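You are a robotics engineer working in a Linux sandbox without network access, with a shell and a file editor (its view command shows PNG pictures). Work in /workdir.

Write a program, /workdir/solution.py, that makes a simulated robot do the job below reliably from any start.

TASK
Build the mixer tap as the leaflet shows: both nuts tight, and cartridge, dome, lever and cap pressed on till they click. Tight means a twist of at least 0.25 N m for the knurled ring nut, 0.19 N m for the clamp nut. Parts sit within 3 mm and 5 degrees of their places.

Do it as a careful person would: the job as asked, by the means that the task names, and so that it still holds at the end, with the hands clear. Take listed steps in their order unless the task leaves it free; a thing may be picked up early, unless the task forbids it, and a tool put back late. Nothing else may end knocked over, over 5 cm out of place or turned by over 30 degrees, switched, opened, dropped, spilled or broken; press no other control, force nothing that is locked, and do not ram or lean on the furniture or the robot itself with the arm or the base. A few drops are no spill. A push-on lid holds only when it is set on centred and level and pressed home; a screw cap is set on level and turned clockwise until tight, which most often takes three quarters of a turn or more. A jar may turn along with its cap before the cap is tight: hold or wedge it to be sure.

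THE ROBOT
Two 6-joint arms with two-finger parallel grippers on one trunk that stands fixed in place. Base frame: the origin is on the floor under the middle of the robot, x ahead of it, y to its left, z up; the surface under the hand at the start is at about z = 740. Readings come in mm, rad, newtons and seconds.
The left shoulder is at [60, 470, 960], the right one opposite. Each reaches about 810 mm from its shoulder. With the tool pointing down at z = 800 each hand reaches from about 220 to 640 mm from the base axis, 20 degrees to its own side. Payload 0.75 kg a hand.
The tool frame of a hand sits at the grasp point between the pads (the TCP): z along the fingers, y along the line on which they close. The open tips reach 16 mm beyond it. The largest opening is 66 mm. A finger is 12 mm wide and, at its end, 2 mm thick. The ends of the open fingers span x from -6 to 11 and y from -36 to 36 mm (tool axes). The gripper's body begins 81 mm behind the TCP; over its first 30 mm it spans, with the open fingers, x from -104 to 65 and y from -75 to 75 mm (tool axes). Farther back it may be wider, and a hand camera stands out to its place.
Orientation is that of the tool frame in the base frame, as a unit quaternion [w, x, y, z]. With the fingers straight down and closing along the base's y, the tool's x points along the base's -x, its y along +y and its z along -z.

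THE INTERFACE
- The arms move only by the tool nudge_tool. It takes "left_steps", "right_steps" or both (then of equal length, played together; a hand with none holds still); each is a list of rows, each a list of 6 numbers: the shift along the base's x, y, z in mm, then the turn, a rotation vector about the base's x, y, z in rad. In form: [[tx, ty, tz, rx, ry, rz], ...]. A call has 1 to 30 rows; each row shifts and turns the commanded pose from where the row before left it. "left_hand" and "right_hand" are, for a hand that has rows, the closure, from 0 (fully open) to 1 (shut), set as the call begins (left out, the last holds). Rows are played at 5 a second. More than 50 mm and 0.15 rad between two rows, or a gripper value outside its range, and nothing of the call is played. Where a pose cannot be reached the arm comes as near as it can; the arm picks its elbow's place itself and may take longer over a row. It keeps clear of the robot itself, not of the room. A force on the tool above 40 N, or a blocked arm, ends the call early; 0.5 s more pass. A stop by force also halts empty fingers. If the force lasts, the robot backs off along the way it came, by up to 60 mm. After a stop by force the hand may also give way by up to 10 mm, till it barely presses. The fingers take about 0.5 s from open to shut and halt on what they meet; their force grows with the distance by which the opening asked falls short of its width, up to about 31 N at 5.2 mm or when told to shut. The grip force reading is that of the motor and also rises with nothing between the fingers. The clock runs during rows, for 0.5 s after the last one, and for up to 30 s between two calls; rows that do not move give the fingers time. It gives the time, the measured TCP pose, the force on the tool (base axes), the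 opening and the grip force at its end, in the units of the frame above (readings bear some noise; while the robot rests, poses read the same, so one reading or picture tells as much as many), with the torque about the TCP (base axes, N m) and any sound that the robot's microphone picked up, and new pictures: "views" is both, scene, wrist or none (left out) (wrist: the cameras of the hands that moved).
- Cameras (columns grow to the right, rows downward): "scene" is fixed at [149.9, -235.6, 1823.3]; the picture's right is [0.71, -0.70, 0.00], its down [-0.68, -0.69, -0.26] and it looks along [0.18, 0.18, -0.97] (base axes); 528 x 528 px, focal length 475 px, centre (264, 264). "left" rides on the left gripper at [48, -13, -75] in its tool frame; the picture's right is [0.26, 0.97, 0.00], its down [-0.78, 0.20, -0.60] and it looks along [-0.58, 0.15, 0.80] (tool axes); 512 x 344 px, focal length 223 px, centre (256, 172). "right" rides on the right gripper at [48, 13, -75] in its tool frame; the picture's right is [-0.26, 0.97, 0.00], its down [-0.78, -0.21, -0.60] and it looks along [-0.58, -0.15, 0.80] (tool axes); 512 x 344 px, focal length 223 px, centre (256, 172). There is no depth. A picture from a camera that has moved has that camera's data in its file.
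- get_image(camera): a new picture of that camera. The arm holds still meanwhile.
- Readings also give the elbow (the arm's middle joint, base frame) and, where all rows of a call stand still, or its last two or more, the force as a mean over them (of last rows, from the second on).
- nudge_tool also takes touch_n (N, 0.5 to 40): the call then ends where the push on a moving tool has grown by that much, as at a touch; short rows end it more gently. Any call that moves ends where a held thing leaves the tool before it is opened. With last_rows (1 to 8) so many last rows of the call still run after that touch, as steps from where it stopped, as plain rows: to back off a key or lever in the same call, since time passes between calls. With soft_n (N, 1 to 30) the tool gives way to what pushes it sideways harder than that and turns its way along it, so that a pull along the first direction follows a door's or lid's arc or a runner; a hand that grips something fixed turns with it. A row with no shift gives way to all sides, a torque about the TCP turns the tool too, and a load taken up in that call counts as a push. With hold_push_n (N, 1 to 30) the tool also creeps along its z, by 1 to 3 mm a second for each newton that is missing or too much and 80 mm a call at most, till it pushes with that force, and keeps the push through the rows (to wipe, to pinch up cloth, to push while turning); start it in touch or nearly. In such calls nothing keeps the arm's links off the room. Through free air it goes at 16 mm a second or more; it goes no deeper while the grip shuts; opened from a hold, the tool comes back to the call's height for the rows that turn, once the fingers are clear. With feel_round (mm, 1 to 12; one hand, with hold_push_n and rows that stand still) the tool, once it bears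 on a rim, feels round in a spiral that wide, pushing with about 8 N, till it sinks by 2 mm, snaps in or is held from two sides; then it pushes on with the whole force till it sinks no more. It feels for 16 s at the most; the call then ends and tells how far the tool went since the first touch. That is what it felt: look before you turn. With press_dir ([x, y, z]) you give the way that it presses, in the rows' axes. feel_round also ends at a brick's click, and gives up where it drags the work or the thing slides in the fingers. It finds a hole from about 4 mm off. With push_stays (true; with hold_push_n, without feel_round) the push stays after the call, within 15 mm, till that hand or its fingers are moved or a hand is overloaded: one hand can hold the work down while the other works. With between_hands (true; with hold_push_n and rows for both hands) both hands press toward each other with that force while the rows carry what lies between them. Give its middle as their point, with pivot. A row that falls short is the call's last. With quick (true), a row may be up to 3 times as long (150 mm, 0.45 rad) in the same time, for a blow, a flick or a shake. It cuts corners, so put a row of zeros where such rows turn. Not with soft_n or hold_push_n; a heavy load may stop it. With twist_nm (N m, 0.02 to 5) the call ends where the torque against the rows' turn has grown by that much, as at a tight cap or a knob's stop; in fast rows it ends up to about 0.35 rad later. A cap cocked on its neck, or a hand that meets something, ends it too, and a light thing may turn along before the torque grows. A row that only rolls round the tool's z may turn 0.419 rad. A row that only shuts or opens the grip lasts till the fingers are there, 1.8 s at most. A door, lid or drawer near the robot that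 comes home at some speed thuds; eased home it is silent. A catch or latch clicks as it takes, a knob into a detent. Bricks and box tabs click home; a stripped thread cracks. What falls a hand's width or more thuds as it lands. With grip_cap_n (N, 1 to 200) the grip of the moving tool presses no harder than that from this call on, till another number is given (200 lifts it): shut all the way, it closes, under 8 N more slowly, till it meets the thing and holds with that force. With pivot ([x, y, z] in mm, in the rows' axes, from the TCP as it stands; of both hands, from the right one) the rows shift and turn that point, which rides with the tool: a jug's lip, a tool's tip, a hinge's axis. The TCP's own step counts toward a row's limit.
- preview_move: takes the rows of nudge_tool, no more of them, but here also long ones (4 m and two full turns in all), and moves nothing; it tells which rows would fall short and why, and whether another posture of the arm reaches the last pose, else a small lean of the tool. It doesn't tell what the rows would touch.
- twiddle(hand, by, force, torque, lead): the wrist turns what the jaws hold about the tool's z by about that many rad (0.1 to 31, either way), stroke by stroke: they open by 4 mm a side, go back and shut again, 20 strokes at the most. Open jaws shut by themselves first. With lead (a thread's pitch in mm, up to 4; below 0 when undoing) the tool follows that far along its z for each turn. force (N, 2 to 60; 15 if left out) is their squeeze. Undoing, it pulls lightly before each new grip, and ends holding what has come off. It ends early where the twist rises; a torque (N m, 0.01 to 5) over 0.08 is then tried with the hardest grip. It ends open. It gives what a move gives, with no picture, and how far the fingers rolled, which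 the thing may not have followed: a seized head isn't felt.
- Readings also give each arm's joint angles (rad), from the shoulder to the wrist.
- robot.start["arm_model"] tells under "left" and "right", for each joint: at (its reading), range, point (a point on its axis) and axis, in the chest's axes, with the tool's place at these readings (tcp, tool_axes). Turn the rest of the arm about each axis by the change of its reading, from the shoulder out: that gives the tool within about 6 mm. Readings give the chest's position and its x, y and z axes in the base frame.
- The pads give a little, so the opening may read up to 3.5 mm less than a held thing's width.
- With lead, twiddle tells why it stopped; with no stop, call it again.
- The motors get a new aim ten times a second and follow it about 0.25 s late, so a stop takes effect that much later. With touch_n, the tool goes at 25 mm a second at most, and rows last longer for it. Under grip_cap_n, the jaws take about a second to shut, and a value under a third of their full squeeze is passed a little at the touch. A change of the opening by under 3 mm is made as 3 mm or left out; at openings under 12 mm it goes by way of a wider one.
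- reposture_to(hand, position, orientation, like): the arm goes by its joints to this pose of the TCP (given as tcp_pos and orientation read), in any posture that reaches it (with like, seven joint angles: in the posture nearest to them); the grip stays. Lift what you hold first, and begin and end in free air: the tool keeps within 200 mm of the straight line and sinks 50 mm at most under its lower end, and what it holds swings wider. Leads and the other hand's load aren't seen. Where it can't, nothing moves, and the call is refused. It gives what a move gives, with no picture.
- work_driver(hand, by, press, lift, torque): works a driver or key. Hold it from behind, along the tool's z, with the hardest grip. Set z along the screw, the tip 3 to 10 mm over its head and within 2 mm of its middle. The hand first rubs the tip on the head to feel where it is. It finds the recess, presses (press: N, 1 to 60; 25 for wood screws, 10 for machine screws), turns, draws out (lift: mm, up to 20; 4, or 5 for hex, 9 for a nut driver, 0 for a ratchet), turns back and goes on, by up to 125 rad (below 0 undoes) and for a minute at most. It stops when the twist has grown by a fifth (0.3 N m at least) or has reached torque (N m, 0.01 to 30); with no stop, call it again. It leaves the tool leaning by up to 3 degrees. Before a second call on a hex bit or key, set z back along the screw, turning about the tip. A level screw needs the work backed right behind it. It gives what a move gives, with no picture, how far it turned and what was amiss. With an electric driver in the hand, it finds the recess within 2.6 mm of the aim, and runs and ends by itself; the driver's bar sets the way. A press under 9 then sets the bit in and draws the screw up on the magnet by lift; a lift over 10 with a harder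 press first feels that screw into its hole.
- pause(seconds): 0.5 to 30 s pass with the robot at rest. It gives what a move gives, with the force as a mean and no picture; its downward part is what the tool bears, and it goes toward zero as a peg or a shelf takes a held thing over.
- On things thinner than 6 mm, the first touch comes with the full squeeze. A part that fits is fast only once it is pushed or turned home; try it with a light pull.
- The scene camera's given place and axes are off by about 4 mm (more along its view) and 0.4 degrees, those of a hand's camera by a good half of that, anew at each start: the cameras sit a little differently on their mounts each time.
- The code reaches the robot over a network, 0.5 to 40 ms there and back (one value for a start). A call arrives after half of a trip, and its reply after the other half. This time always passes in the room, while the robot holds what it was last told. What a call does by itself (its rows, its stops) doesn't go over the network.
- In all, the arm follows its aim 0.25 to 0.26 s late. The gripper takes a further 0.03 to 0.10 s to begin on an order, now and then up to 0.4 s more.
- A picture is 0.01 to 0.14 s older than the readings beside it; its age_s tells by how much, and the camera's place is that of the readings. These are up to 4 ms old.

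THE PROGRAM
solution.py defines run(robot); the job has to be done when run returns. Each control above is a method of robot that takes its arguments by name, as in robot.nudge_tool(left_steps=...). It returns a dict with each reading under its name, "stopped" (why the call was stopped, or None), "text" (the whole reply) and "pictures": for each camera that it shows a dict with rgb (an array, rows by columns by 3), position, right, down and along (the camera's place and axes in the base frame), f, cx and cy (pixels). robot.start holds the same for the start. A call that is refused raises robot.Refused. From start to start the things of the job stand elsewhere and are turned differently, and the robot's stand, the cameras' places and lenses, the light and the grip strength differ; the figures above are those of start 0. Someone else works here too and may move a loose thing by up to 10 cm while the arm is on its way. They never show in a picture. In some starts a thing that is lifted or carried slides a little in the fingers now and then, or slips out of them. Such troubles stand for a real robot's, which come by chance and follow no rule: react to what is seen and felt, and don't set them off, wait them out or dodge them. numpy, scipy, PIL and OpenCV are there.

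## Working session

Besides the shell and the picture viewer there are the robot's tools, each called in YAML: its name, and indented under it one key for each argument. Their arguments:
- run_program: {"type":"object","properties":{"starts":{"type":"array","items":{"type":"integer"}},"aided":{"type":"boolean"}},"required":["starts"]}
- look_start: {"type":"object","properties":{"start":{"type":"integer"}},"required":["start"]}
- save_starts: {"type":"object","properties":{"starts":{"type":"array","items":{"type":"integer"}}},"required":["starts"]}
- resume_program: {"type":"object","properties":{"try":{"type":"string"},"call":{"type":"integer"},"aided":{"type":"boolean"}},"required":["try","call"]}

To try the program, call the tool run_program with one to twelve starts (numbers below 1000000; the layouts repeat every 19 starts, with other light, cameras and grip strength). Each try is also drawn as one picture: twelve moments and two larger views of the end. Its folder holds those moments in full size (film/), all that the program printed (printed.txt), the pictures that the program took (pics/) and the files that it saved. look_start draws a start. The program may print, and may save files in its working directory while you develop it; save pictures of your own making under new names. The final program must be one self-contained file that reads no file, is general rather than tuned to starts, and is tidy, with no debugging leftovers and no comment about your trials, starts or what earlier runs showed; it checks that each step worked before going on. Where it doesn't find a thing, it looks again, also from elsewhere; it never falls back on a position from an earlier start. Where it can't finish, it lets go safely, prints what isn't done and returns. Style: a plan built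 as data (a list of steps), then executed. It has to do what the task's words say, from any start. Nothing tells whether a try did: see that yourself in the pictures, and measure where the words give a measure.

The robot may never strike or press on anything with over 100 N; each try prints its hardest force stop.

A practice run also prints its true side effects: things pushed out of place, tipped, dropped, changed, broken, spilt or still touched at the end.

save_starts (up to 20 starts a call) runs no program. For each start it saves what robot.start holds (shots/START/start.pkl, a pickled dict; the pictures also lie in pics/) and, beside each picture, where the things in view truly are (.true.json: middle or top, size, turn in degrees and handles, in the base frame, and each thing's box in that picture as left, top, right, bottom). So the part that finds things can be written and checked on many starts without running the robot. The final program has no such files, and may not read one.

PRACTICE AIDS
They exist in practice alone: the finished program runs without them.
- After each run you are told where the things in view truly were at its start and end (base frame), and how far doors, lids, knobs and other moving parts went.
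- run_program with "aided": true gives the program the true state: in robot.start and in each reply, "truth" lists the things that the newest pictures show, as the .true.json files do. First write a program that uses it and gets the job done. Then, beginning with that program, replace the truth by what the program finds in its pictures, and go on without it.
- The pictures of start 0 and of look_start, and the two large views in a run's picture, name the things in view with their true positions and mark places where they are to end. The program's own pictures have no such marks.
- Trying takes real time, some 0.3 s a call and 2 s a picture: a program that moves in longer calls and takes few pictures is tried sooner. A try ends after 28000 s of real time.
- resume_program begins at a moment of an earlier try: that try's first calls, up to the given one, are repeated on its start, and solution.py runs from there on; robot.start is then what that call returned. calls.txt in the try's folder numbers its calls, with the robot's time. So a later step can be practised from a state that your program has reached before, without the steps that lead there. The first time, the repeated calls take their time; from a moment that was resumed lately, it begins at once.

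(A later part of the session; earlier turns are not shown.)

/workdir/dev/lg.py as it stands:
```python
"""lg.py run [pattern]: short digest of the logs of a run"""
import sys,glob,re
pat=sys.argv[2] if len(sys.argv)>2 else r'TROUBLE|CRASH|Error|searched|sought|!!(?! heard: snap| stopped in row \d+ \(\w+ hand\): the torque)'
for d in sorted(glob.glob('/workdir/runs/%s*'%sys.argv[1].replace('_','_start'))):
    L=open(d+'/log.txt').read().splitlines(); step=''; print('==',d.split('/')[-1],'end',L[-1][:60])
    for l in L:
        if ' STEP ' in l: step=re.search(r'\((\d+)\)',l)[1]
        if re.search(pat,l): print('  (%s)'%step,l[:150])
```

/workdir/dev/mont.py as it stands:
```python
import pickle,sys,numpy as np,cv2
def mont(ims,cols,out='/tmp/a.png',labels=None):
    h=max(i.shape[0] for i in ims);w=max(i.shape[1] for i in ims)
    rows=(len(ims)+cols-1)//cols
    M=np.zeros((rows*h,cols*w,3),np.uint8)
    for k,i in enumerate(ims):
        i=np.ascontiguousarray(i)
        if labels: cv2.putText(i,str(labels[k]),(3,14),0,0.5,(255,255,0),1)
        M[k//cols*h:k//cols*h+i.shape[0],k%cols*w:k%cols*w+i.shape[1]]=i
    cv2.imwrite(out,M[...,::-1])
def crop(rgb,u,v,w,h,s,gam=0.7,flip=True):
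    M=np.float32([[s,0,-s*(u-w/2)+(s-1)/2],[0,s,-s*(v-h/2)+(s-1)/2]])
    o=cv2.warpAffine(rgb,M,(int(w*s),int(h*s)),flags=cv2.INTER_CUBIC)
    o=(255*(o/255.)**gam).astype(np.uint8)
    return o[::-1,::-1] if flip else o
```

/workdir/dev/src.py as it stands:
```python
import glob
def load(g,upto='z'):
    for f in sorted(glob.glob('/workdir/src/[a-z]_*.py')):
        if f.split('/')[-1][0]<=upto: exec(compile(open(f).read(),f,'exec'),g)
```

```bash
cd /workdir; cat src/k_bench.py
```

```text
# ---------------------------------------------------------------- the bench: what is where, and moving over it

# Views of the whole workplace by the left arm (the right arm's are mirrored): aim on the board, bearing, lean.
SURVEY = ((0, 170, 0, -10), (130, 190, 35, 0), (0, 320, 40, -10), (-30, 290, 90, -10), (120, 250, -10, 0), (-130, 290, 0, -25),
          (0, 200, -90, -10), (-120, 90, -60, -20), (-170, 0, -85, -10), (25, 0, -45, 0), (-60, -100, -70, 10))


@dataclass(eq=False)
class Load:
    thing: Thing
    grasp: Grasp
    pose: Pose      # of the part, in the tool frame


class Bench:
    def __init__(self, robot):
        self.robot = robot
        self.arms = [Arm(robot, hand) for hand in HANDS]
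        self.arms[0].fellow, self.arms[1].fellow = self.arms[::-1]
        self.board = self.body = None       # the body's shape grows with each part that is fitted
        self.loose, self.last_seen = [], {}

    @property
    def known(self):
        return [self.board, self.body] + self.loose

    @property
    def ground(self):
        return self.bare.plus([Thing("body", SHAPES["body"], self.body.pose)])

    def relief(self, without=None, margin=4):
        return self.fixed.plus([thing for thing in self.known[1:] if thing is not without], margin)

    # ---- moving

    def park(self, arm):
        rest = Pose([250, math.copysign(450, arm.linkage.shoulder[1]), 1050], DOWN)
        if arm.pose.gap(rest)[0] > 40:
            if self.board is None:
                arm.go(arm.sweep(rest))
            else:
                self.travel(arm, rest, park=False)

    @staticmethod
    def bulk(arm):
        """Points on the gripper and on what it holds, in the tool frame."""
        points = gripper(round(arm.opening))[0][::2]
        return np.r_[points, arm.load.pose(arm.load.thing.shape.surface(8))] if arm.load else points

    def travel(self, arm, goal, park=True):
        """Takes the tool to a pose in the open, by the lowest way that clears everything."""
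        if park:
            self.park(arm.fellow)
        start, points, relief = arm.pose, self.bulk(arm), self.relief(arm.load and arm.load.thing, 14)
        for height in min(start.p[2], goal.p[2]) + np.arange(0, 331, 11):
            ends = [arm.drawn_in(pose.shifted(Z * max(0, height - pose.p[2]))) for pose in (start, goal)]
            path = arm.sweep(ends[1], arm.calibration.angles(ends[0]))
            on_the_way = (arm.calibration.true(arm.linkage.chain(q)[2]) for q in steps(arm.calibration.angles(ends[0]), path[-1], 0.04))
            if all(relief.lift(pose(points)) < -14 for pose in on_the_way):
                break
        up, down = (arm.line(b, 22, a) * int(a.gap(b)[0] > 3) for a, b in ((start, ends[0]), (ends[1], goal)))
        arm.go(up + up[-1:] + path + path[-1:] + down)

    # ---- looking

    def view(self, arm, aim, yaw, lean=-10, height=260):
        """A picture of a place, from above. Returns none if the arm cannot get there."""
        relief = self.relief(arm.load and arm.load.thing, 20)
        for lean, lift in itertools.product(range(lean, 45, 5), (0, 40, 80)):
            R = facing(yaw, lean)
            ray = R @ about(Y, -20) @ Z
            tool = Pose(aim + ray * (height + lift) / ray[2] - R @ [48, 0, -75], R)
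            if arm.reaches(tool, 15) and relief.lift(tool(self.bulk(arm))) < -22:
                self.travel(arm, tool)
                return [arm.look()]
        return []

    def look_over(self, arm):
        side = np.sign(arm.linkage.shoulder[1])
        return sum((self.view(arm, self.board.pose([x, y * side, 0]), yaw * side, lean) for x, y, yaw, lean in SURVEY), [])

    def nearest(self, place):
        """The arm that is busy with a part, or else the one that is nearer to a place."""
        return min(self.arms, key=lambda arm: (arm.load is None, norm(place - arm.linkage.shoulder)))

    def look_round(self, place, views=((-50, -10), (0, 5), (50, -10), (0, -20))):
        arm, aim = self.nearest(place), np.r_[place[:2], BOARD_Z]
        return sum((self.view(arm, aim, arm.azimuth(aim) + turn_by, lean) for turn_by, lean in views), [])

    def find_board(self):
        """Finds the board from the scene camera. Till more is known, keeps well clear of all on it and behind it."""
        for arm in self.arms:
            self.park(arm)
        board = Thing("board", BOARD, Pose([430, 0, BOARD_Z]))
        scene = Picture(self.robot.get_image(camera="scene")["pictures"]["scene"])
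        if seek(board, [scene], grid(steps(-200, 200, 8), steps(-280, 280, 10), [0]), range(-30, 31, 3), 2.0) < 0.3:
            raise Trouble("the board is not in sight")
        self.board, self.body = board, Thing("body", SHAPES["body"], board.pose @ Pose([25, 0, 0]))
        self.bare = bare_ground(board.pose)
        behind = board.pose.inv(self.bare.places)[..., 0] - 135
        self.fixed = Relief(board.pose, np.float32(np.clip(TABLE_Z + behind * LEAFLET_SLOPE, 885, 1020)))

    def survey(self, names):
        """Looks over everything with both hands' cameras, calibrates the arms on the board, and finds the parts."""
        pictures = []
        for arm in self.arms:
            views, things = self.look_over(arm), [self.board, self.body]
            rough_calibration(arm.calibration, views, things)
            calibrate(arm.calibration, views, things, [], (16, 12, 8, 6))
            share = calibrate(arm.calibration, views, things[:1], things[1:], (4, 3, 2, 2))
            NOTE("calibrated", arm.hand, len(views), share, np.degrees(arm.calibration.values[:6]), arm.calibration.values[6:9], self.body.pose.p)
            if share < 0.45:
                arm.calibration.values[:] = 0
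                raise Trouble(f"the {arm.hand} camera's pictures do not fit the board")
            arm.tone = board_tone(views, self.board)
            for picture in views:
                picture.board_tone = arm.tone
                picture.mask_fingers(picture.tool, arm.opening)
            pictures += views
        haze = Haze(pictures, self.ground)
        leaflet, table = find_leaflet(haze), find_table(haze)
        self.table = table * (widened(leaflet, 3) < TABLE_Z + 1)
        self.loose = find_parts(names, pictures, haze, self.table * (haze.ground.heights < 800), self.known[:2])
        parts = Relief(self.board.pose).plus(self.loose, 14).heights > TABLE_Z
        clutter = (haze.shares[BARE, :6].max(0) < 0.3) & ~parts & (widened(self.bare.heights, 8) < BOARD_Z)
        clutter = widened(widened(np.uint8(clutter), -4), 8) * 21 + (1 - table) * 2
        beyond = abs(self.board.pose.inv(self.bare.places)[..., 1]) > HIGH[1] - 4
        self.fixed = Relief(self.board.pose, np.float32(np.max(
            [self.bare.heights, widened(leaflet, 6), TABLE_Z + clutter + 60 * beyond], axis=0)))
        NOTE("found", survey=(self, pictures, haze))

    def lose(self, thing, place):
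        self.loose.remove(thing)
        self.last_seen[thing.name] = place

    def search(self, name):
        """Looks for a part again: about the place where it was, then everywhere."""
        near = self.last_seen.pop(name, None)
        for everywhere in (False, True)[near is None:]:
            pictures = sum((self.look_over(arm) for arm in self.arms), []) if everywhere else self.look_round(near)
            if pictures:
                haze = Haze(pictures, self.ground)
                free = self.table * (haze.ground.heights < 800)
                if not everywhere:
                    free = free * (norm((self.bare.places - near)[..., :2]) < 190)
                found = find_parts([name], pictures, haze, free, self.known)
                self.loose += found
                NOTE("searched", name, everywhere, [(t.centre, angle(t.pose.z, Z)) for t in found], survey=(self, pictures, haze))
                if found:
                    return found[0]
        raise Trouble(f"the {name} is not in sight")

    def see_again(self, thing, picture):
        """Corrects a loose part's pose from a close picture. Returns whether it is still about there."""
        seen = Thing(thing.name, thing.shape, thing.pose)
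        spread = (3, 3, 0.1, 0.05, 0.05, 3) if lies_flat(thing) else (2, 2, 1, 1.5, 1.5, 2)
        share = fit(seen, [picture], spread, (9, 6, 4, 3, 2), [other for other in self.known if other is not thing])
        NOTE("see", thing.name, share, seen.pose.p - thing.pose.p, np.degrees(turn_of(seen.pose.R @ thing.pose.R.T)), pic=(picture, [seen]))
        if share > 0.27:
            thing.pose = seen.pose
        else:
            self.lose(thing, thing.centre)
        return share > 0.27

    def see_body(self, pictures):
        """Corrects the tap's pose; its yaw only if the plate shows. Returns whether it is still about there."""
        seen, loads = Thing("body", self.body.shape, self.body.pose), [arm.load.thing for arm in self.arms if arm.load]
        outlines = [picture.expect(seen, loads) for picture in pictures]
        plate = sum(weights[norm((points - seen.pose.p)[:, :2]) > 50].sum() for points, *_, weights, _ in outlines)
        share = fit(seen, pictures, (4, 4, 0.01, 0.001, 0.001, 3 if plate > 30 else 0.01), (7, 4, 3, 2), loads)
        NOTE("body", share, "plate", plate, seen.pose.p - self.body.pose.p, bearing(seen.pose.R[:, 0]), pic=(pictures[0], [seen]))
        if share > 0.38:
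            self.body.pose = seen.pose
        return share > 0.38

    def find_body(self):
        """Takes a good look at the tap, and seeks it round about if it has moved. Returns the pictures."""
        pictures = []
        for views in (((-40, -10), (40, -10)), ((0, -20), (-80, -10), (80, -10))):
            pictures += self.look_round(self.body.pose([-30, 0, 0]), views)
            if pictures and self.see_body(pictures):
                return pictures
            seen = Thing("body", self.body.shape, self.body.pose)
            if pictures and seek(seen, pictures, grid(steps(-110, 110, 5), steps(-110, 110, 5), [0]), range(-44, 45, 4), 3.0) > 0.38:
                NOTE("sought body", seen.pose.p - self.body.pose.p, bearing(seen.pose.R[:, 0]), pic=(pictures[0], [seen]))
                self.body.pose = seen.pose
                return pictures
        raise Trouble("the tap is not in sight")

    @staticmethod
    def holds(arm):
        width = arm.load.grasp.pinch.width
        return abs(arm.opening - width) < min(3.5, width * 0.6)

    def see_load(self, arm, picture):
        """Checks that the part is still in the hand, and sees how it sits there."""
        load = arm.load
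        if not self.holds(arm):
            raise Trouble(f"the {load.thing.name} has slipped out of the {arm.hand} hand")
        load.thing.pose = picture.tool @ load.pose
        seen = Thing(load.thing.name, load.thing.shape, load.thing.pose)
        share = fit_in_hand(seen, picture, load.grasp.pinch.aside > 0, [self.body])
        NOTE("load", seen.name, arm.opening, share, (picture.tool.inv @ seen.pose).p - load.pose.p, np.degrees(turn_of(seen.pose.R @ load.thing.pose.R.T)) @ picture.tool.R, pic=(picture, [seen]))
        if share > 0.35:
            load.thing.pose, load.pose = seen.pose, picture.tool.inv @ seen.pose

    # ---- picking up and setting down

    @staticmethod
    def picks(arm, thing, relief, kinds, spare=8):
        """The grasps of these kinds with which an arm can take a part where it lies, each with its cost."""
        if norm(thing.centre - arm.linkage.shoulder) > 830:
            return
        for grasp in (grasp for kind in kinds for grasp in grasps(thing.name)[kind]):
            if thing.pose.R[2] @ grasp.tool.z > -0.55:
                continue
            tool, opening = thing.pose @ grasp.tool, grasp.pinch.opening
            if (arm.spare(tool) > spare and all(clears(relief, backed(tool, back), opening) for back in (0, 20, 42))
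                    and clears(relief, backed(tool, 42), 66) and arm.reaches(tool, spare) and arm.reaches(backed(tool, 42), 0)):
                cramped = sum(not clears(relief, tool.shifted(5 * way), opening) for way in (X, -X, Y, -Y))
                roll = abs(math.degrees(arm.calibration.angles(tool)[5]))
                yield 0.5 * slant(tool) + 40 * abs(tool.R[2, 1]) + 3 * cramped + max(0, roll - 60) / 15, arm, grasp

    def pick(self, arm, thing, grasp):
        """Takes a part up. Returns False, with the hand empty, if it no longer lies where it did."""
        before, opening = thing.pose, grasp.pinch.opening
        NOTE("pick", arm.hand, thing.name, grasp.kind, thing.centre, "tilt", angle(thing.pose.z, Z), "slant", slant(thing.pose @ grasp.tool))
        arm.open(66)
        self.travel(arm, backed(thing.pose @ grasp.tool, 42))
        if not self.see_again(thing, arm.look()):
            return False
        tool = thing.pose @ grasp.tool
        if thing.pose.gap(before)[0] > 7 or not arm.reaches(tool, -1):
            return False
        arm.open(opening)
        self.approach(arm, tool)
        held, touch = arm.pose.inv @ thing.pose, grasp.tool(Z * TIP)
        NOTE("at", arm.pose.p - tool.p, arm.force)
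        arm.shut()
        if thing.name not in POINTED:
            held = held.turned(swing(held.R @ grasp.tool.R[:, 1], Y), held(touch))
        arm.load = Load(thing, grasp, held.shifted(-Y * held(touch)[1]))
        if not self.holds(arm):
            raise Trouble(f"the fingers closed to {arm.opening:.0f} mm on the {thing.name}")
        twin = TWINS.get(thing.name)
        if twin and abs(arm.opening - PINCHES[twin][0].width) < abs(arm.opening - grasp.pinch.width) - 0.6:
            self.let_go(arm)
            for other in self.loose:
                other.name = TWINS.get(other.name, other.name)
                other.shape = SHAPES[other.name]
            return False
        arm.move(arm.drawn_in(arm.pose.shifted(Z * 24), min(10, arm.spare(tool))), 6)
        return True

    @staticmethod
    def approach(arm, tool):
        tip = Z * TIP
        arm.go(arm.line(backed(tool, 22), 8) + arm.line(backed(tool, 12), 5, backed(tool, 22)))
        arm.settle(backed(tool, 12), 1.0, tip, height=0.15 + slant(tool) / 60)
        arm.move(tool, 4)
        arm.settle(tool, 1.1, tip, 4, height=0.8)

    def set_down(self, arm, rest):
        """Puts the part in the hand down, in the pose `rest`."""
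        load = arm.load
        thing, planned = load.thing, rest @ load.grasp.tool
        NOTE("set down", thing.name, rest.p, "tilt", angle(rest.z, Z), "slant", slant(planned))
        self.travel(arm, arm.drawn_in(planned.shifted(Z * 22)))
        self.see_load(arm, arm.look())
        tool = rest @ load.pose.inv
        if not (arm.reaches(tool, 3) and clears(self.relief(thing), tool.shifted(Z * 3), load.grasp.pinch.opening)):
            tool = planned.shifted(Z * self.ground.lift((planned @ load.pose)(thing.shape.surface(4))))
        arm.move(tool.shifted(Z * 7), 5)
        arm.settle(tool.shifted(Z * 7), 1.5, load.pose.p, 3)
        arm.follow(arm.line(tool.shifted(-Z), 2.5), free=False)
        NOTE("down", (arm.pose @ load.pose).p - rest.p, arm.force)
        self.let_go(arm)
        thing.pose = come_to_rest(thing.shape, [thing.centre], [rest.R], self.ground, ())[0]
        arm.open(66)
        self.see_again(thing, arm.look())

    @staticmethod
    def let_go(arm, clear=None):
        """Opens the fingers without a push on the part, and draws them back, or to the pose `clear`."""
        load, arm.load = arm.load, None
        arm.relax()
        load.thing.pose = arm.pose @ load.pose
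        arm.open(load.grasp.pinch.opening)
        goal = clear or arm.drawn_in(backed(arm.pose, 42))
        if arm.follow(arm.line(goal, 8)):
            arm.move(goal, 8)

    def rests(self, name, stance, relief, room):
        """The poses in which a part could be set down with room around it."""
        rest, level = stances(name)[stance], np.maximum(widened(relief.heights, room), widened(self.bare.heights, 6))
        level[(level > widened(self.bare.heights, -6)) | (level > BOARD_Z)] = np.nan
        places = self.bare.places[::6, ::6][np.isfinite(level[::6, ::6])]
        for yaw in range(0, 360, 360 if stance == "upright" and name not in POINTED else 15):
            turned = Pose(R=self.board.pose.R @ about(Z, yaw)) @ rest
            under = level.take(relief.cells(turned(SHAPES[name].surface(12)) + places[:, None]))
            for place in places[np.all(under == places[:, 2:], axis=1)]:
                yield turned.shifted(place)

    def ways_down(self, thing, picks, stance, relief, good, rooms=(20, 8, 2), most=2000):
        """Ways to set a part down in a stance, at a place that is `good`, after one of the picks: arm, grasp, pose.

        They come cheapest first, one for each arm and kind of grasp. Of the places with room, `most` are tried.
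        """
        best = {(arm, grasp.kind): (cost, grasp) for cost, arm, grasp in sorted(picks, key=lambda pick: -pick[0])}
        inside = cv2.distanceTransform(np.uint8(self.table), cv2.DIST_L2, 3) * Relief.CELL
        verdict = functools.cache(lambda rest: good(Thing(thing.name, thing.shape, rest)))
        for room in rooms:
            ways = [(arm, variant, *best[arm, variant.kind]) for arm in self.arms for variant in set_down_grasps(thing.name, stance)
                    if (arm, variant.kind) in best]
            rests = list(self.rests(thing.name, stance, relief, room)) if ways else []
            if not rests:
                continue
            rests = [rests[k] for k in np.random.default_rng(0).permutation(len(rests))[:most]]
            origins, axes = np.array([rest.p for rest in rests]), np.array([rest.R for rest in rests])
            centres = origins + axes @ thing.shape.centre
            toll = norm(centres - thing.centre) / 60 + np.maximum(0, 55 - inside.take(relief.cells(centres))) / 4
            costs = np.empty((len(ways), len(rests)), np.float32)
            for row, (arm, variant, cost, _) in zip(costs, ways):
                reach = norm(origins + axes @ backed(variant.tool, arm.linkage.hand).p - arm.linkage.shoulder)
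                roll = (axes @ variant.tool.R[:, 0] * unit(origins - arm.linkage.shoulder)).sum(1)
                row[:] = (cost + toll + 0.3 * slant(rests[0] @ variant.tool) + 2 * roll
                          + np.where((reach < arm.linkage.upper + arm.linkage.fore - 20) & (reach > 220), 0, np.inf))
            for index in np.argsort(costs, None)[:min(np.isfinite(costs).sum(), 200000)].tolist():
                (arm, variant, _, grasp), rest = ways[index // len(rests)], rests[index % len(rests)]
                if (arm, grasp.kind) in best and verdict(rest):
                    tool = rest @ variant.tool
                    if all(clears(relief, pose, opening) and arm.reaches(pose)
                           for pose, opening in ((tool, min(66, grasp.pinch.opening + 6)), (backed(tool, 42), 66))):
                        del best[arm, grasp.kind]
                        yield arm, grasp, tool @ grasp.tool.inv
```

```bash
cd /workdir; cat src/g_arm.py src/h_space.py src/j_grasp.py
```

```text
# ---------------------------------------------------------------- the arms

class Play:
    """By how much each joint's command must lead it: for its sag, and for its play either way. Learnt on the way.

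    The state: the commanded pose's unknown offset (shift in the base frame, turn in the tool frame),
    and for each joint the sag per mm of lever, a passing bias, and half the play.
    """

    WIDTH = np.radians([0.12, 0.62, 0.38, 0.14, 0.17, 0.15])
    SAG = np.radians([0, 3.0, 1.3, 1.5, 1.3, 0]) / 1000
    STIFFNESS = np.array([350, 320, 450, 60, 80, 7]) * 1000.0     # N mm per rad
    BIAS, SLIP = math.radians(0.16), math.radians(0.13)

    def __init__(self, linkage):
        self.linkage = linkage
        self.state = np.r_[np.zeros(6), self.SAG, np.zeros(6), self.WIDTH]
        self.doubt = np.diag(np.r_[np.zeros(6), self.SAG * 0.2, np.full(6, self.BIAS), self.WIDTH * 0.2] ** 2)

    @property
    def width(self):
        return self.state[18:]

    def terms(self, q, side):
        """The leads as a linear function of the state, and the tool's motion (turn in its own frame) per joint."""
        axes, points, tool = self.linkage.chain(q)
        motion = np.c_[np.cross(axes, tool.p - points), axes @ tool.R].T
        weight = np.array([tool.p, 0.35 * points[2] + 0.65 * points[4], points[4], tool.p, tool.p, tool.p])
        levers = (axes * np.cross(weight - points, Z)).sum(1)
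        return np.c_[-np.linalg.inv(motion), np.diag(levers), np.eye(6), np.diag(side * np.ones(6))], motion

    def lead(self, q, side=0):
        return self.terms(q, side)[0] @ self.state

    def restart(self, q):
        """Returns the command that holds the arm where it stands, of which little is known."""
        self.state[:6], self.doubt[:6], self.doubt[:, :6] = 0, 0, 0
        spread = self.terms(q, 0)[1] * (self.WIDTH + np.radians([0.1, 0, 0, 0.1, 0.1, 1]))
        self.doubt[:6, :6] = spread @ spread.T
        return q + self.lead(q)

    def learn(self, q, lead, way, went, travel):
        keep = np.ones(24)
        keep[12:18] = math.exp(-4 * travel - 0.02)
        self.state, self.doubt = self.state * keep, self.doubt * np.outer(keep, keep) + np.diag(1 - keep ** 2) * self.BIAS ** 2
        side = np.where(went, way, np.sign(lead - self.lead(q)))
        for joint, slope in enumerate(self.terms(q, side)[0]):
            surprise, spread = lead[joint] - slope @ self.state, self.doubt @ slope
            if went[joint] or surprise * side[joint] > 0:
                gain = spread / (slope @ spread + self.SLIP ** 2)
                self.state, self.doubt = self.state + gain * surprise, self.doubt - np.outer(gain, spread)
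        self.state[18:] = np.clip(self.width, self.WIDTH * 0.4, self.WIDTH * 1.7)


class Arm:
    """One arm. Poses are true poses of its TCP, angles are readings. Its commands are made joint by joint."""

    NOTCH = math.radians(0.088)     # the finest step of a joint's command

    def __init__(self, robot, hand):
        self.robot, self.hand, self.fellow = robot, hand, None
        self.linkage = Linkage(robot.start["arm_model"][hand], np.array(robot.start["chest position"]))
        self.calibration, self.play = Calibration(self.linkage), Play(self.linkage)
        self.load = None
        self.clicked, self.tone = False, None
        self.note(robot.start)
        self.lose_command()

    def note(self, reply):
        w, x, y, z = reply[self.hand + "_orientation"]
        self.read = Pose(reply[self.hand + "_tcp_pos"], Rotation.from_quat([x, y, z, w]).as_matrix())
        self.q = self.linkage.solve(self.read)
        self.opening, self.reply = reply[self.hand + "_gripper_width"], reply
        self.force, self.torque = np.array(reply[self.hand + "_wrist_force"]), np.array(reply[self.hand + "_torque"])

    def lose_command(self):
        """After a control has moved the command by itself, takes it to be where the arm stands."""
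        self.command = self.play.restart(self.q)

    @property
    def pose(self):
        return self.calibration.true(self.read)

    def reaches(self, pose, spare=8.0):
        q, margin = self.calibration.angles(pose), 0.06 + 0.005 * spare
        inside = np.all((q > self.linkage.limits[0] + margin) & (q < self.linkage.limits[1] - margin)) and q[4] > 0.3
        return inside and self.spare(pose) > spare

    def spare(self, pose):
        return self.linkage.stretch(pose.shifted(-self.calibration.values[6:9])) - 3

    def drawn_in(self, pose, spare=10.0):
        """A pose, shifted level toward the shoulder if it is beyond reach."""
        for _ in range(3):
            way = unit((self.linkage.shoulder - pose.p + self.linkage.hand * pose.z) * [1, 1, 0])
            pose = pose.shifted(way * max(0, spare - self.spare(pose)))
        return pose

    def azimuth(self, point):
        return bearing(point - self.linkage.shoulder)

    def call(self, control, **arguments):
        try:
            reply = getattr(self.robot, control)(**arguments)
        except self.robot.Refused as refusal:
            raise Trouble(f"a move of the {self.hand} arm was refused: {refusal}") from refusal
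        for arm in (self, self.fellow):
            arm.note(reply)
        self.clicked |= any(text.startswith("heard") and ("snap" in text or "click" in text) for text in reply["text"].splitlines())
        return reply

    def send(self, commands, closure=None, **options):
        """Plays joint commands, one a row. Returns why they were cut short, or None."""
        rows, last = [], self.linkage.chain(self.command)[2]
        for command in commands:
            pose = self.linkage.chain(command)[2]
            row = offset(pose, last)
            parts = int(max(norm(row[:3]) / 49, norm(row[3:]) / 0.148)) + 1
            rows, last = rows + [(row / parts).tolist()] * parts, pose
        if closure is not None:
            options[self.hand + "_hand"] = closure
        for first in range(0, len(rows), 30):
            stopped = self.call("nudge_tool", **{self.hand + "_steps": rows[first:first + 30]}, **options)["stopped"]
            if stopped:
                self.lose_command()
                return stopped
        self.command = commands[-1]
        return None

    def follow(self, path, free=True, **options):
        """Takes the joints along a path of angles. In free air, learns from it where their play lies."""
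        start, last, since, way, commands = self.q, self.q, self.q, np.zeros(6), []
        side = (self.command - self.q - self.play.lead(self.q)) / self.play.width
        for q in path:
            moves = abs(q - last) > self.NOTCH * 0.8
            since = np.where(moves & (np.sign(q - last) != way), last, since)
            way, last = np.where(moves, np.sign(q - last), way), np.where(moves, q, last)
            side = np.where(moves, way, side)
            commands.append(last + self.play.lead(last, side))
        stopped = self.send(commands + commands[-1:], **options)
        if free and not stopped:
            went = way * (self.q - since) > self.NOTCH
            self.play.learn(self.q, self.command - self.q, way, went, norm((self.q - start)[:5]))
        return stopped

    def bearing_on(self, goal, force, tip=(0, 0, 0)):
        """The command with which the tool, held at a pose, bears on its point `tip` with a force."""
        q = self.calibration.angles(goal)
        yields = self.slopes(tip)[:3].T @ force / Play.STIFFNESS
        return q + yields + self.play.lead(q, np.sign(yields) * [0, 1, 0, 0, 0, 0])

    def line(self, goal, pace, start=None):
        """The angles along a straight way to a pose, with rows of at most `pace` mm."""
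        start = self.pose if start is None else start
        distance, degrees = start.gap(goal)
        count = int(max(distance, degrees * 4) / pace) + 1
        return [self.calibration.angles(start.toward(goal, (k + 1) / count)) for k in range(count)]

    def sweep(self, goal, start=None):
        """The angles along a way to a pose on which each joint turns evenly."""
        start, end = self.q if start is None else start, self.calibration.angles(goal)
        count = int(np.max(abs(end - start) / [0.07, 0.08, 0.08, 0.12, 0.12, 0.13])) + 2
        return list(np.linspace(start, end, count + 1)[1:])

    def slopes(self, tip):
        """How a point of the tool shifts, and the tool turns, with each joint."""
        slopes = self.linkage.jacobian(self.q + self.calibration.values[:6])
        slopes[:3] += np.cross(slopes[3:].T, self.pose.R @ tip).T
        return slopes

    def settle(self, goal, within=0.7, tip=(0, 0, 0), tries=6, height=0.5):
        """Corrects the pose, by the joints that do it best, till the tool's point `tip` is in place."""
        weights = np.r_[1, 1, height, 40, 40, 20]
        for _ in range(tries):
            pose = self.pose
            miss = np.r_[goal(tip) - pose(tip), turn_of(goal.R @ pose.R.T)] * weights
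            if norm(miss[:3]) < within and norm(miss[3:]) < within * 1.2 or self.force[2] > 11:
                break
            slopes, options = self.slopes(tip) * weights[:, None], []
            for used in itertools.product((0, 1), repeat=6):
                step = np.linalg.lstsq(slopes * used, miss, rcond=None)[0]
                options.append((norm(slopes @ step - miss) ** 2 + ((slopes * used * Play.SLIP) ** 2).sum(), step))
            self.follow([self.q + min(options[1:], key=lambda option: option[0])[1]])

    def go(self, path):
        if self.follow(path):
            raise Trouble(f"the {self.hand} arm was stopped: {self.reply['stopped']}")

    def move(self, goal, pace=25.0):
        self.go(self.line(goal, pace))

    def relax(self):
        """Takes off any push."""
        self.send([self.q + self.play.lead(self.q)] * 2)

    def wiggle(self, first, last, tip=(0, 0, 0)):
        """Leads the tool's tip twice round, by the wrist alone, on a radius that goes from first to last (mm)."""
        wrist = np.linalg.pinv(self.slopes(tip)[[0, 1, 5], 3:])
        turns = np.arange(1, 15) * (2 * np.pi / 7.4) + np.random.uniform(0, 2 * np.pi)
        circle = np.linspace(first, last, len(turns))[:, None] * np.c_[np.cos(turns), np.sin(turns), 0 * turns]
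        return self.send([self.command + np.r_[0, 0, 0, wrist @ shift] for shift in circle] + [self.command] * 2)

    def open(self, opening):
        if abs(self.opening - opening) > 1.5:
            self.send([self.command] * 3, 1 - opening / 66)

    def shut(self):
        self.send([self.command] * 5, 1.0)

    def look(self):
        self.send([self.command], views="wrist")
        picture = Picture(self.reply["pictures"][self.hand])
        picture.read, picture.angles, picture.board_tone = self.read, self.q, self.tone
        self.calibration.place(picture)
        picture.mask_fingers(picture.tool, self.opening)
        return picture


# ---------------------------------------------------------------- the workplace as a map of heights

LOW, HIGH = np.array([-260.0, -480.0]), np.array([260.0, 480.0])    # the mapped area, in the board's frame


class Relief:
    """The height of what stands at each place on and around the board."""

    CELL = 2.0
    SIZE = ((HIGH - LOW) / CELL).astype(int)

    def __init__(self, board, heights=None):
        self.board, self.scale = board, np.float32(np.c_[board.R.T[:2, :2], board.inv.p[:2] - LOW] / self.CELL)
        self.heights = np.full(self.SIZE, TABLE_Z, np.float32) if heights is None else heights

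    def cells(self, points):
        """The numbers of the cells under points."""
        rows, columns = (np.clip(points[..., 0] * a + points[..., 1] * b + c, 0, size - 1).astype(np.int32)
                         for (a, b, c), size in zip(self.scale, self.SIZE))
        return rows * np.int32(self.SIZE[1]) + columns

    def places(self):
        """The middle of each cell, at its height."""
        local = LOW + (grid(*map(np.arange, self.SIZE)) + 0.5) * self.CELL
        return np.c_[self.board(np.c_[local, 0 * local[:, 0]])[:, :2], self.heights.ravel()].reshape(*self.SIZE, 3)

    def at(self, points):
        return self.heights.take(self.cells(points))

    def plus(self, things, margin=0):
        """This relief with things added, each made wider by the margin."""
        tops = np.zeros_like(self.heights)
        for thing in things:
            points = thing.pose(thing.shape.surface(1.5))
            np.maximum.at(tops.reshape(-1), self.cells(points), np.float32(points[:, 2]))
        return Relief(self.board, np.maximum(self.heights, widened(tops, margin)))

    def lift(self, points):
        """By how much a body's points would have to rise to be clear of it."""
        return (self.at(points) - points[..., 2]).max(-1)


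def widened(image, margin):
    """An image's high values spread by a margin (mm), or its low ones if that is negative."""
    size = 2 * round(abs(margin) / Relief.CELL) + 1
    disc = cv2.getStructuringElement(cv2.MORPH_ELLIPSE, (size, size))
    return (cv2.dilate if margin > 0 else cv2.erode)(image, disc, borderValue=0)


def bare_ground(board):
    ground = Relief(board)
    local = board.inv(Relief(board).places)[..., :2]
    for block in BOARD.solids:
        ground.heights[np.all((local > block.low[:2]) & (local < block.high[:2]), -1)] = BOARD_Z + block.high[2]
    return ground


def come_to_rest(shape, centres, axes, ground, strides=(14, 14, 14, 14, 7, 7, 3.5, 2, 1)):
    """Tips a shape, from each of the axes, till its centre of mass lies lowest at each of the places. Returns poses."""
    points = (shape.surface(min(shape.radius / 6, 10)) - shape.centre).astype(np.float32)
    centres, axes = np.float32(np.multiply(centres, [1, 1, 0])), np.array(axes, np.float32)
    ways = [ground.board.R @ about(Z, yaw) @ X for yaw in range(0, 360, 45)]
    heights = ground.lift(points @ axes.swapaxes(1, 2) + centres[:, None])
    busy = np.arange(len(axes))
    for k, stride in enumerate(strides):
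        tried = np.array([about(way, stride) for way in ways], np.float32)[:, None] @ axes[busy]
        lifts = ground.lift(points @ tried.swapaxes(2, 3) + centres[busy, None])
        best, each = lifts.argmin(0), np.arange(len(busy))
        lower = lifts[best, each] < heights[busy] - 0.02
        axes[busy[lower]], heights[busy[lower]] = tried[best, each][lower], lifts[best, each][lower]
        busy = busy[lower] if strides[k + 1:k + 2] == (stride,) else np.arange(len(axes))
    return [Pose(centre + Z * height - R @ shape.centre, R) for centre, height, R in zip(centres, heights, axes)]


@functools.cache
def stances(name):
    """The ways in which a part can lie on a flat top (z = 0), as poses with its centre of mass over the origin."""
    shape, flat = SHAPES[name], Relief(Pose(), np.zeros(Relief.SIZE, np.float32))
    axes = [np.eye(3), about(X, 90), about(X, -90), about(X, 180)]
    poses = come_to_rest(shape, np.zeros((4, 3)), axes, flat, (4, 4, 4, 4, 2, 2, 1, 1, 0.5, 0.5) * (name in POINTED))
    return dict(zip(("upright", "on its side", "on its other side", "upside down"), poses))


# ---------------------------------------------------------------- ways to hold the parts

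TIP = 16.0          # the finger tips lie this far beyond the TCP
HOUSING = [Block((-24, -77, -110), (24, 77, -74)), Block((-36, -32, -200), (32, 32, -100)), Block((-106, -27, -152), (-30, 27, -106)),
           Block((22, -27, -95), (59, 27, -70)), Block((22, -27, -95), (66, 27, -80))]
FINGER = np.array([(-75, -28, 24, 28), (-45, -28, 24, 28), (-28, -20, 14, 25), (-15, -14, 12, 14), (0, -8, 10, 6),
                   (TIP, -6, 6, 3)])      # z, least and greatest x, thickness


def facing(yaw, lean=0.0):
    """The tool's axes when its camera looks toward the bearing `yaw`, and its fingers lean that way."""
    return about(Z, yaw) @ about(Y, -lean) @ DOWN


@functools.cache
def gripper(opening):
    """Points on the gripper, in the tool frame, and how far each should stay above things."""
    levels = np.r_[np.arange(TIP, -30, -5.0), np.arange(-35, -75, -10.0)]
    low, high, thick = (np.interp(levels, FINGER[:, 0], FINGER[:, k]) for k in (1, 2, 3))
    fingers = [np.c_[x, side * (opening / 2 + y), levels]
               for side in (1, -1) for x in (low, (low + high) / 2, high) for y in (0 * thick, thick)]
    points = np.concatenate(fingers + [block.surface(16) for block in HOUSING])
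    return np.float32(points), np.float32(np.interp(points[:, 2], [-60, -10, 5], [5, 2, -1]))


@dataclass(eq=False)
class Pinch:
    """A round stretch of a part, from height `low` to `high` along an axis, that the fingers can close on."""
    width: float        # as the opening reads when it is held
    low: float
    high: float
    beyond: float       # how far the tips go past the middle of their touch
    spins: tuple = tuple(range(0, 360, 15))
    leans: tuple = tuple(range(-175, 181, 5))
    axis: Pose = Pose()
    aside: float = 0.0  # for a ring's wall: its distance from the axis

    @property
    def opening(self):
        return min(66, round(self.width + (14 if self.aside else 20)))

    def tool(self, spin, lean):
        R = facing(spin, lean)
        room = -self.beyond * R[2, 2] + math.copysign(6 * R[2, 0], -R[2, 2])
        height = np.clip((self.low if R[2, 2] <= 0 else self.high) + room, self.low, self.high)
        return self.axis @ Pose(Z * height + R @ [0, self.aside, self.beyond - TIP], R)


# The first pinch of a part is the one with which it goes on the tap.
PINCHES = {
    "base seal": [Pinch(4.5, 0.3, 4.5, 3.5, leans=tuple(range(-40, 41, 5)), aside=25.5)],
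    "base ring": [Pinch(57, 1.5, 9, 5)],
    "slide ring": [Pinch(53.5, 0.8, 6.2, 4)],
    "spout": [Pinch(55, 43.5, 54, 6, spins=(45, 60, 75, 90, 105, 120, 135, 225, 240, 255, 270, 285, 300, 315),
                    leans=tuple(range(-35, 36, 5))),
              Pinch(21, 33, 33, 10, tuple(range(0, 360, 5)), (-90, 90), Pose(PIPE[0], swing(Z, PIPE[1] - PIPE[0])))],
    "ring nut": [Pinch(54.5, 2.5, 10.5, 6)],
    "cartridge": [Pinch(22.5, 40, 49, 6, leans=tuple(range(-35, 36, 5))), Pinch(33, 20, 34, 10)],
    "clamp nut": [Pinch(47.5, 6, 18, 10)],
    "limiter ring": [Pinch(30.5, 1, 7.2, 4)],
    "dome": [Pinch(54.5, 8, 22, 10)],
    "lever": [Pinch(43, 4, 17, 10)],
    "cap": [Pinch(22.6, 1.2, 8.5, 4)],
}
TWINS = {"base ring": "ring nut", "ring nut": "base ring"}      # they look alike, but differ in width
# Where the finger tips, at this opening, can press on a part from above.
TOPS = {"cartridge": Pinch(14, 50.5, 50.5, 0), "dome": Pinch(34, 32, 32, 0), "lever": Pinch(26, 20, 20, 0), "cap": Pinch(4, 10.5, 10.5, 0)}
# Where the fingers take a part on the tap to swivel it.
HANDLES = {"spout": Pose([-140, 0, 49], DOWN), "lever": Pose([-85, 0, 28], DOWN)}


@dataclass(eq=False)
class Grasp:
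    pinch: Pinch
    lean: int
    tool: Pose      # in the part's frame
    kind: tuple     # grasps of one kind differ only by a turn of a round part about its axis


@functools.cache
def grasps(name):
    """A part's grasps, by their kind."""
    found, shape = {}, SHAPES[name]
    for number, pinch in enumerate(PINCHES[name]):
        points = gripper(pinch.opening)[0]
        points = np.r_[points, points[points[:, 2] > 0] - Z * 12]
        for spin, lean in itertools.product(pinch.spins, pinch.leans):
            tool = pinch.tool(spin, lean)
            if name not in POINTED or shape.depth(tool(points)).max() < -1.5:
                kind = number, lean, spin * (name in POINTED)
                found.setdefault(kind, []).append(Grasp(pinch, lean, tool, kind))
    return found


def slant(pose):
    """How far a tool is from pointing straight down (degrees)."""
    return math.degrees(math.acos(np.clip(-pose.R[2, 2], -1, 1)))


def backed(tool, distance):
    return tool.shifted(-tool.z * distance)


def clears(relief, tool, opening):
    points, margins = gripper(opening)
    points = tool(points)
    return (relief.at(points) + margins - points[:, 2]).max() < 0


@functools.cache
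def set_down_grasps(name, stance):
    """The grasps with which a part can be set down on a flat top, in a stance."""
    rest, usable = stances(name)[stance], []
    for grasp in itertools.chain(*grasps(name).values()):
        tool, (points, margins) = rest @ grasp.tool, gripper(grasp.pinch.opening)
        level = abs(tool.R[2, 1]) < (0.8 if name in POINTED else 0.05)
        if level and slant(tool) < 56 and (tool(points)[:, 2] - margins).min() > 0:
            usable.append(grasp)
    return usable
```

```bash
cd /workdir; python3 dev/lg.py 035; cat dev/h.py
```

```text
== 035_start38 end 1273.6 TROUBLE the spout could not be set ready 
  (6) 589.8 TROUBLE the spout could not be set ready 
  (6) 826.1 TROUBLE the spout could not be set ready 
  (6) 1052.9 TROUBLE the spout could not be set ready 
  (6) 1273.6 TROUBLE the spout could not be set ready 
== 035_start40 end 1540.5 STEP take the hands away (22) cpu 124 calls 770
  (6) 518.1 searched spout False (([629.1 -398.7 763.0] 90.22)) #29 spout [629.1 -398.7 763.0] t90 0.45
  (8) 759.3    !! heard: thud stopped in row 7 (right hand): the held thing left the tool; the commanded pose is now the measured one 
  (8) 759.3 TROUBLE the right arm was stopped: stopped in row 7 (right hand): the held thing left the tool; the commanded pose is now the measured one 
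  (8) 787.0 searched ring nut False (([304.5 91.2 745.9] 0.00)) #49 ring nut [304.5 91.2 745.9] t0 0.68
  (8) 821.4 searched ring nut False (([292.0 36.8 745.9] 0.00)) #51 ring nut [292.0 36.8 745.9] t0 0.68
== 035_start41 end 1331.8 STEP take the hands away (22) cpu 112 calls 681
  (3) 297.7    !! heard: thud None 
== 035_start44 end 460.9 TROUBLE the right arm was stopped: stopped in row 3 (r
  (2) 235.9    !! heard: thud, thud None 
  (2) 242.4    !! heard: thud None 
  (2) 269.6    !! stopped in row 8 (right hand): the force on the tool passed its limit at 45 N (the readings are from after the 
  (2) 279.3 TROUBLE the seal has fallen off the tap 
  (2) 294.0 TROUBLE the tap is not in sight 
  (2) 325.1 TROUBLE the tap is not in sight 
  (2) 375.9 searched base seal False () #19 
  (2) 460.9    !! stopped in row 3 (right hand): the force on the tool passed its limit at 40 N (the readings are from after the 
  (2) 460.9 TROUBLE the right arm was stopped: stopped in row 3 (right hand): the force on the tool passed its limit at 40 N (the readings are from after th
== 035_start49 end 450.0 TROUBLE the left arm was stopped: stopped in row 8 (le
  (2) 215.3    !! heard: thud None 
  (2) 260.3 TROUBLE the seal has fallen off the tap 
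  (2) 276.4 searched base seal False (([387.4 67.8 782.9] 68.29)) #12 base seal [387.4 67.8 782.9] t68 0.30
  (2) 318.5 searched base seal False () #14 
  (2) 405.6    !! stopped in row 4 (left hand): the arm was blocked; the commanded pose is now the measured one 
  (2) 405.6 TROUBLE the left arm was stopped: stopped in row 4 (left hand): the arm was blocked; the commanded pose is now the measured one 
  (2) 425.2    !! stopped in row 10 (left hand): the force on the tool passed its limit at 56 N (the readings are from after the 
  (2) 425.2 TROUBLE the left arm was stopped: stopped in row 10 (left hand): the force on the tool passed its limit at 56 N (the readings are from after the
  (2) 450.0    !! stopped in row 8 (left hand): the force on the tool passed its limit at 40 N (the readings are from after the  
  (2) 450.0 TROUBLE the left arm was stopped: stopped in row 8 (left hand): the force on the tool passed its limit at 40 N (the readings are from after the 
"""dev harness: loads src, logs NOTEs to log.txt, pickles the fitter at each step"""
import sys,pickle,os,time,traceback,glob; sys.path.insert(0,'/workdir/dev')
import src; src.load(globals(),'z'); OPTIONS=[]
from mont import *
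np.set_printoptions(precision=1,suppress=True,linewidth=200)
NM={'tap body':'body','swivel spout':'spout','knurled ring nut':'ring nut','tap cartridge':'cartridge','dome cover':'dome','mixer lever':'lever','lever cap':'cap'}
class S: clock=0; n=0; truth=[]; calls=0; f=None; fitter=None
class Proxy:
    def __init__(s,r): s.r=r; s.start=r.start; s.Refused=r.Refused
    def __getattr__(s,k):
        f=getattr(s.r,k)
        def g(**a):
            r=f(**a); S.calls+=1; S.clock=r.get('clock',S.clock)
            if r.get('pictures') and 'truth' in r: S.truth=[dict(t,name=NM.get(t['name'],t['name'])) for t in r['truth'] if 'size' in t]
            ex=[l for l in r['text'].split('\n') if l.startswith('heard')]
            if ex or r.get('stopped'): NOTE('   !!',*ex,str(r.get('stopped'))[:110])
            return r
        return g
def drawpic(p,things,s=2,box=None):
    im=np.ascontiguousarray(cv2.resize((255*(p.rgb/255.)**.7).astype(np.uint8),None,fx=s,fy=s,interpolation=cv2.INTER_CUBIC))
    for t in things:
        for u in p.expect(t,things)[1]: cv2.circle(im,tuple(np.round((u+.5)*s-.5).astype(int)),0,(0,255,0),-1)
    if box is not None:
        u=np.round(p.project(np.array(box[0],float))*s).astype(int); w,h=box[1]*s//2,box[2]*s//2
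        im=np.pad(im,((h,h),(w,w),(0,0))); u=np.clip(u,0,[512*s,344*s]); im=im[u[1]:u[1]+2*h,u[0]:u[0]+2*w]
    return im[::-1,::-1]
def where(f,a):
    q=f.body.pose.inv@a.pose@a.load.pose; return np.r_[q.p,np.degrees(np.cross(Z,q.z))[:2]]
def fmt(v):
    if isinstance(v,(float,np.floating)): return '%.2f'%v
    if isinstance(v,np.ndarray): return '['+' '.join('%.1f'%x for x in v.ravel())+']'
    if isinstance(v,(list,tuple)): return '('+' '.join(map(fmt,v))+')'
    return str(v)
def bbc(t):
    P=t.pose(t.shape.surface(4)); return (P.min(0)+P.max(0))/2
def tru(t):
    c=[u for u in S.truth if u['name']==t.name]
    if not c: return ''
    u=min(c,key=lambda u:norm(u['centre']-t.centre)); return 'T%s t%d y%d'%(fmt(np.array(u['centre'])),u['tilt'],u['yaw'])
def dump(f,name):
    r=f.robot; f.robot=None
    for a in f.arms: a.robot=None; a.reply={k:v for k,v in a.reply.items() if k!='pictures'}
    pickle.dump(f,open(name,'wb')); f.robot=r
    for a in f.arms: a.robot=r
def NOTE(*args,pic=None,mark=None,survey=None):
    if S.f is None: S.f=open('log.txt','a'); os.makedirs('notes',exist_ok=True)
    tail=''
    if pic:
        S.n+=1; p,th=pic; tail='#%d %s'%(S.n,tru(th[0]))
        cv2.imwrite('notes/%03d.jpg'%S.n,np.ascontiguousarray(drawpic(p,th,2)[...,::-1]),[cv2.IMWRITE_JPEG_QUALITY,92])
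        pickle.dump((p.rgb,{k:v for k,v in p.__dict__.items() if k not in('rgb','image','free')},np.packbits(p.free),[(t.name,t.pose) for t in th],S.truth),open('notes/%03d.pkl'%S.n,'wb'))
    if mark:
        f,k=mark; dump(f,'m%d.pkl'%k); tail='(%d) cpu %d calls %d'%(k,time.process_time(),S.calls)
        if getattr(S,'stop',None)==k: S.f.write('%.1f STOP (%d)\n'%(S.clock,k)); S.f.flush(); raise Stop
    if survey:
        f,pics,haze=survey; S.n+=1
        im=np.clip(np.stack([haze.shares[PALE,3]+haze.shares[SCARLET,3]+haze.shares[YELLOW,4],haze.shares[PALE,3]+haze.shares[YELLOW,4]+haze.shares[BLACK,4],haze.shares[PALE,3]+haze.shares[AZURE,5]],-1)*200+(1-f.table[...,None])*[0,0,55]+(f.fixed.heights[...,None]>f.bare.heights[...,None]+5)*[0,50,0],0,255).astype(np.uint8)
        for t in f.loose: im.reshape(-1,3)[haze.ground.cells(t.pose(t.shape.wires[::3,:3]))]=(255,0,255)
        cv2.imwrite('notes/%03d.jpg'%S.n,cv2.resize(im[::-1,::-1,::-1],None,fx=2,fy=2))
        pickle.dump([(p.rgb,{k:v for k,v in p.__dict__.items() if k not in('rgb','image','free')},np.packbits(p.free)) for p in pics],open('notes/%03d.pkl'%S.n,'wb'))
        sh={id(o[2]):o[0] for o in OPTIONS}
        tail='#%d '%S.n+'; '.join('%s %s t%d %.2f'%(t.name,fmt(t.centre),angle(t.pose.z,Z),sh.get(id(t),0)) for t in f.loose if args[0]=='found' or t.name==args[1]); OPTIONS.clear()
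    S.f.write('%.1f '%S.clock+' '.join(map(fmt,args))+' '+tail+'\n'); S.f.flush()
class Stop(Exception): pass
def loadpic(rgb,d,free):
    p=Picture.__new__(Picture); p.__dict__.update(d); p.rgb=rgb; p.image=cv2.GaussianBlur(rgb.astype(np.float32),(0,0),.7); p.free=np.unpackbits(free)[:rgb.size//3].reshape(rgb.shape[:2]); return p
def guarded(fn):
    try: fn()
    except Stop: print('stopped as asked')
    except Exception: tb=traceback.format_exc(); print(tb[-700:]); NOTE('CRASH',tb)
    print('clock %d cpu %d calls %d'%(S.clock,time.process_time(),S.calls))
def fresh(robot,stop=None):
    S.stop=stop; guarded(lambda:run(Proxy(robot)))
def revive(robot,run_,k):
    f=pickle.load(open('/workdir/runs/%s/m%d.pkl'%(run_,k),'rb')); f.robot=r=Proxy(robot)
    f.fittings=[s for s in PLAN[k:] if s.entry]; f.fitted=[s for s in PLAN[:k] if s.entry]; f.body.shape=assembled(f.fitted); f.finished=assembled(f.fitted+f.fittings)
    for t in f.loose: t.shape=SHAPES[t.name]
    for a in f.arms: a.robot=r; a.note(robot.start)
    return f
def resume(robot,run_,k,stop=None):
    S.stop=stop; guarded(lambda:carry_out(revive(robot,run_,k),PLAN[k:]))
```

```bash
cd /workdir; cut -c1-260 runs/035_start44/log.txt | sed -n 1,70p
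```

```text
0.0 STEP find the parts (0) cpu 0 calls 0
44.6 calibrated left 10 0.73 [-0.9 0.3 -0.3 2.6 -0.4 -0.9] [-7.4 -7.0 0.0] [485.3 -54.8 756.0] 
90.4 calibrated right 11 0.62 [-1.0 0.5 -0.0 2.9 -1.7 0.5] [-11.7 -8.7 0.5] [485.2 -55.3 756.0] 
90.4 found #1 slide ring [510.9 155.2 766.5] t0 0.82; slide ring [410.7 155.4 766.6] t0 0.82; limiter ring [452.2 -310.0 760.2] t0 0.83; clamp nut [555.8 235.1 768.9] t0 0.69; cartridge [373.3 -94.2 773.5] t89 0.69; base seal [410.6 70.1 765.4] t0 0.63; cap [4
90.4 STEP stand the cartridge up, so that it cannot roll (1) cpu 55 calls 46
90.4 pick right cartridge (1 90 0) [373.3 -94.2 773.5] tilt 89.98 slant 0.02 
124.9 see cartridge 0.62 [0.1 -0.2 0.0] [-0.0 -0.0 0.3] #2 T[389.0 -93.0 774.0] t89 y69
129.7 at [0.3 -0.8 0.8] [0.4 1.3 3.5] 
133.3 set down cartridge [369.3 -173.6 773.5] tilt 90.00 slant 0.00 
136.8 load cartridge 33.40 0.59 [-0.6 -0.2 0.1] [0.1 -1.0 -0.5] #3 T[409.0 -169.0 795.0] t89 y93
139.8 down [0.6 1.7 -0.2] [-6.2 -4.6 4.8] 
146.2 see cartridge 0.70 [0.2 1.4 0.0] [-0.0 -0.0 -0.4] #4 T[411.0 -164.0 773.0] t90 y89
146.2 pick right cartridge (1 -55 0) [394.4 -170.1 773.5] tilt 90.00 slant 35.00 
155.3 see cartridge 0.38 [-0.1 -0.6 0.0] [-0.0 -0.0 -0.0] #5 T[411.0 -164.0 773.0] t90 y89
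161.8 at [-0.5 -0.0 0.2] [7.1 5.4 -4.5] 
165.3 set down cartridge [405.3 -185.7 756.0] tilt 0.00 slant 55.00 
172.4 load cartridge 33.40 0.48 [1.1 -0.1 -0.3] [-0.0 1.2 0.5] #6 T[412.0 -177.0 814.0] t0 y154
177.5 down [0.8 0.3 0.8] [-3.9 -5.1 9.0] 
183.7 see cartridge 0.47 [0.0 -0.2 0.0] [0.0 -0.0 -0.6] #7 T[412.0 -179.0 790.0] t0 y154
183.7 STEP fit the base seal (2) cpu 58 calls 83
183.7 pick right base seal (0 -20 0) [410.6 70.1 765.4] tilt 0.00 slant 20.00 
190.2 see base seal 0.58 [-0.4 0.0 0.0] [0.0 0.0 -0.0] #8 T[416.0 76.0 765.0] t0 y-90
196.2 at [0.3 0.3 1.0] [-5.3 -9.6 2.4] 
204.1 load base seal 3.80 0.90 [1.0 -0.4 1.6] [1.5 -1.5 0.1] #9 T[493.0 -50.0 906.0] t2 y-139
204.1 body 0.79 plate 61.60 [0.3 0.1 -0.0] -0.01 #10 T[491.0 -49.0 820.0] t0 y-90
206.4 over right (0 -20 0) 21.76 [-0.5 -0.2 135.9 0.1 -0.1] 
234.6 hooked [-270.0 -239.5 10.1 4.5 17.5] [6.4 5.8 -4.0] 
235.9    !! heard: thud, thud None 
242.4    !! heard: thud None 
269.6    !! stopped in row 8 (right hand): the force on the tool passed its limit at 45 N (the readings are from after the 
279.3 body 0.60 plate 14.19 [1.7 -0.0 0.0] -0.01 #11 
279.3 on tap? base seal 0.05 [0.0 -0.0 14.0] 0.00 0.00 #12 T[-546.0 -216.0 2.0] t0 y-170
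279.3 TROUBLE the seal has fallen off the tap 
291.0 body 0.00 plate 0.00 [0.0 0.0 0.0] -0.01 #13 T[491.0 -49.0 820.0] t0 y-90
294.0 body 0.00 plate 0.00 [0.0 0.0 0.0] -0.01 #14 T[491.0 -49.0 820.0] t0 y-90
294.0 TROUBLE the tap is not in sight 
308.8 body 0.00 plate 0.00 [0.0 0.0 0.0] -0.01 #15 
325.1 body 0.00 plate 0.00 [0.0 0.0 0.0] -0.01 #16 
325.1 TROUBLE the tap is not in sight 
346.2 body 0.65 plate 19.84 [-5.8 -0.2 -0.0] -0.01 #17 
346.2 on tap? base seal 0.26 [-2.8 1.2 96.4] 27.81 3.13 #18 T[-546.0 -216.0 2.0] t0 y-170
375.9 searched base seal False () #19 
460.9    !! stopped in row 3 (right hand): the force on the tool passed its limit at 40 N (the readings are from after the 
460.9 TROUBLE the right arm was stopped: stopped in row 3 (right hand): the force on the tool passed its limit at 40 N (the readings are from after the stop); the commanded pose is now the measured one 
```

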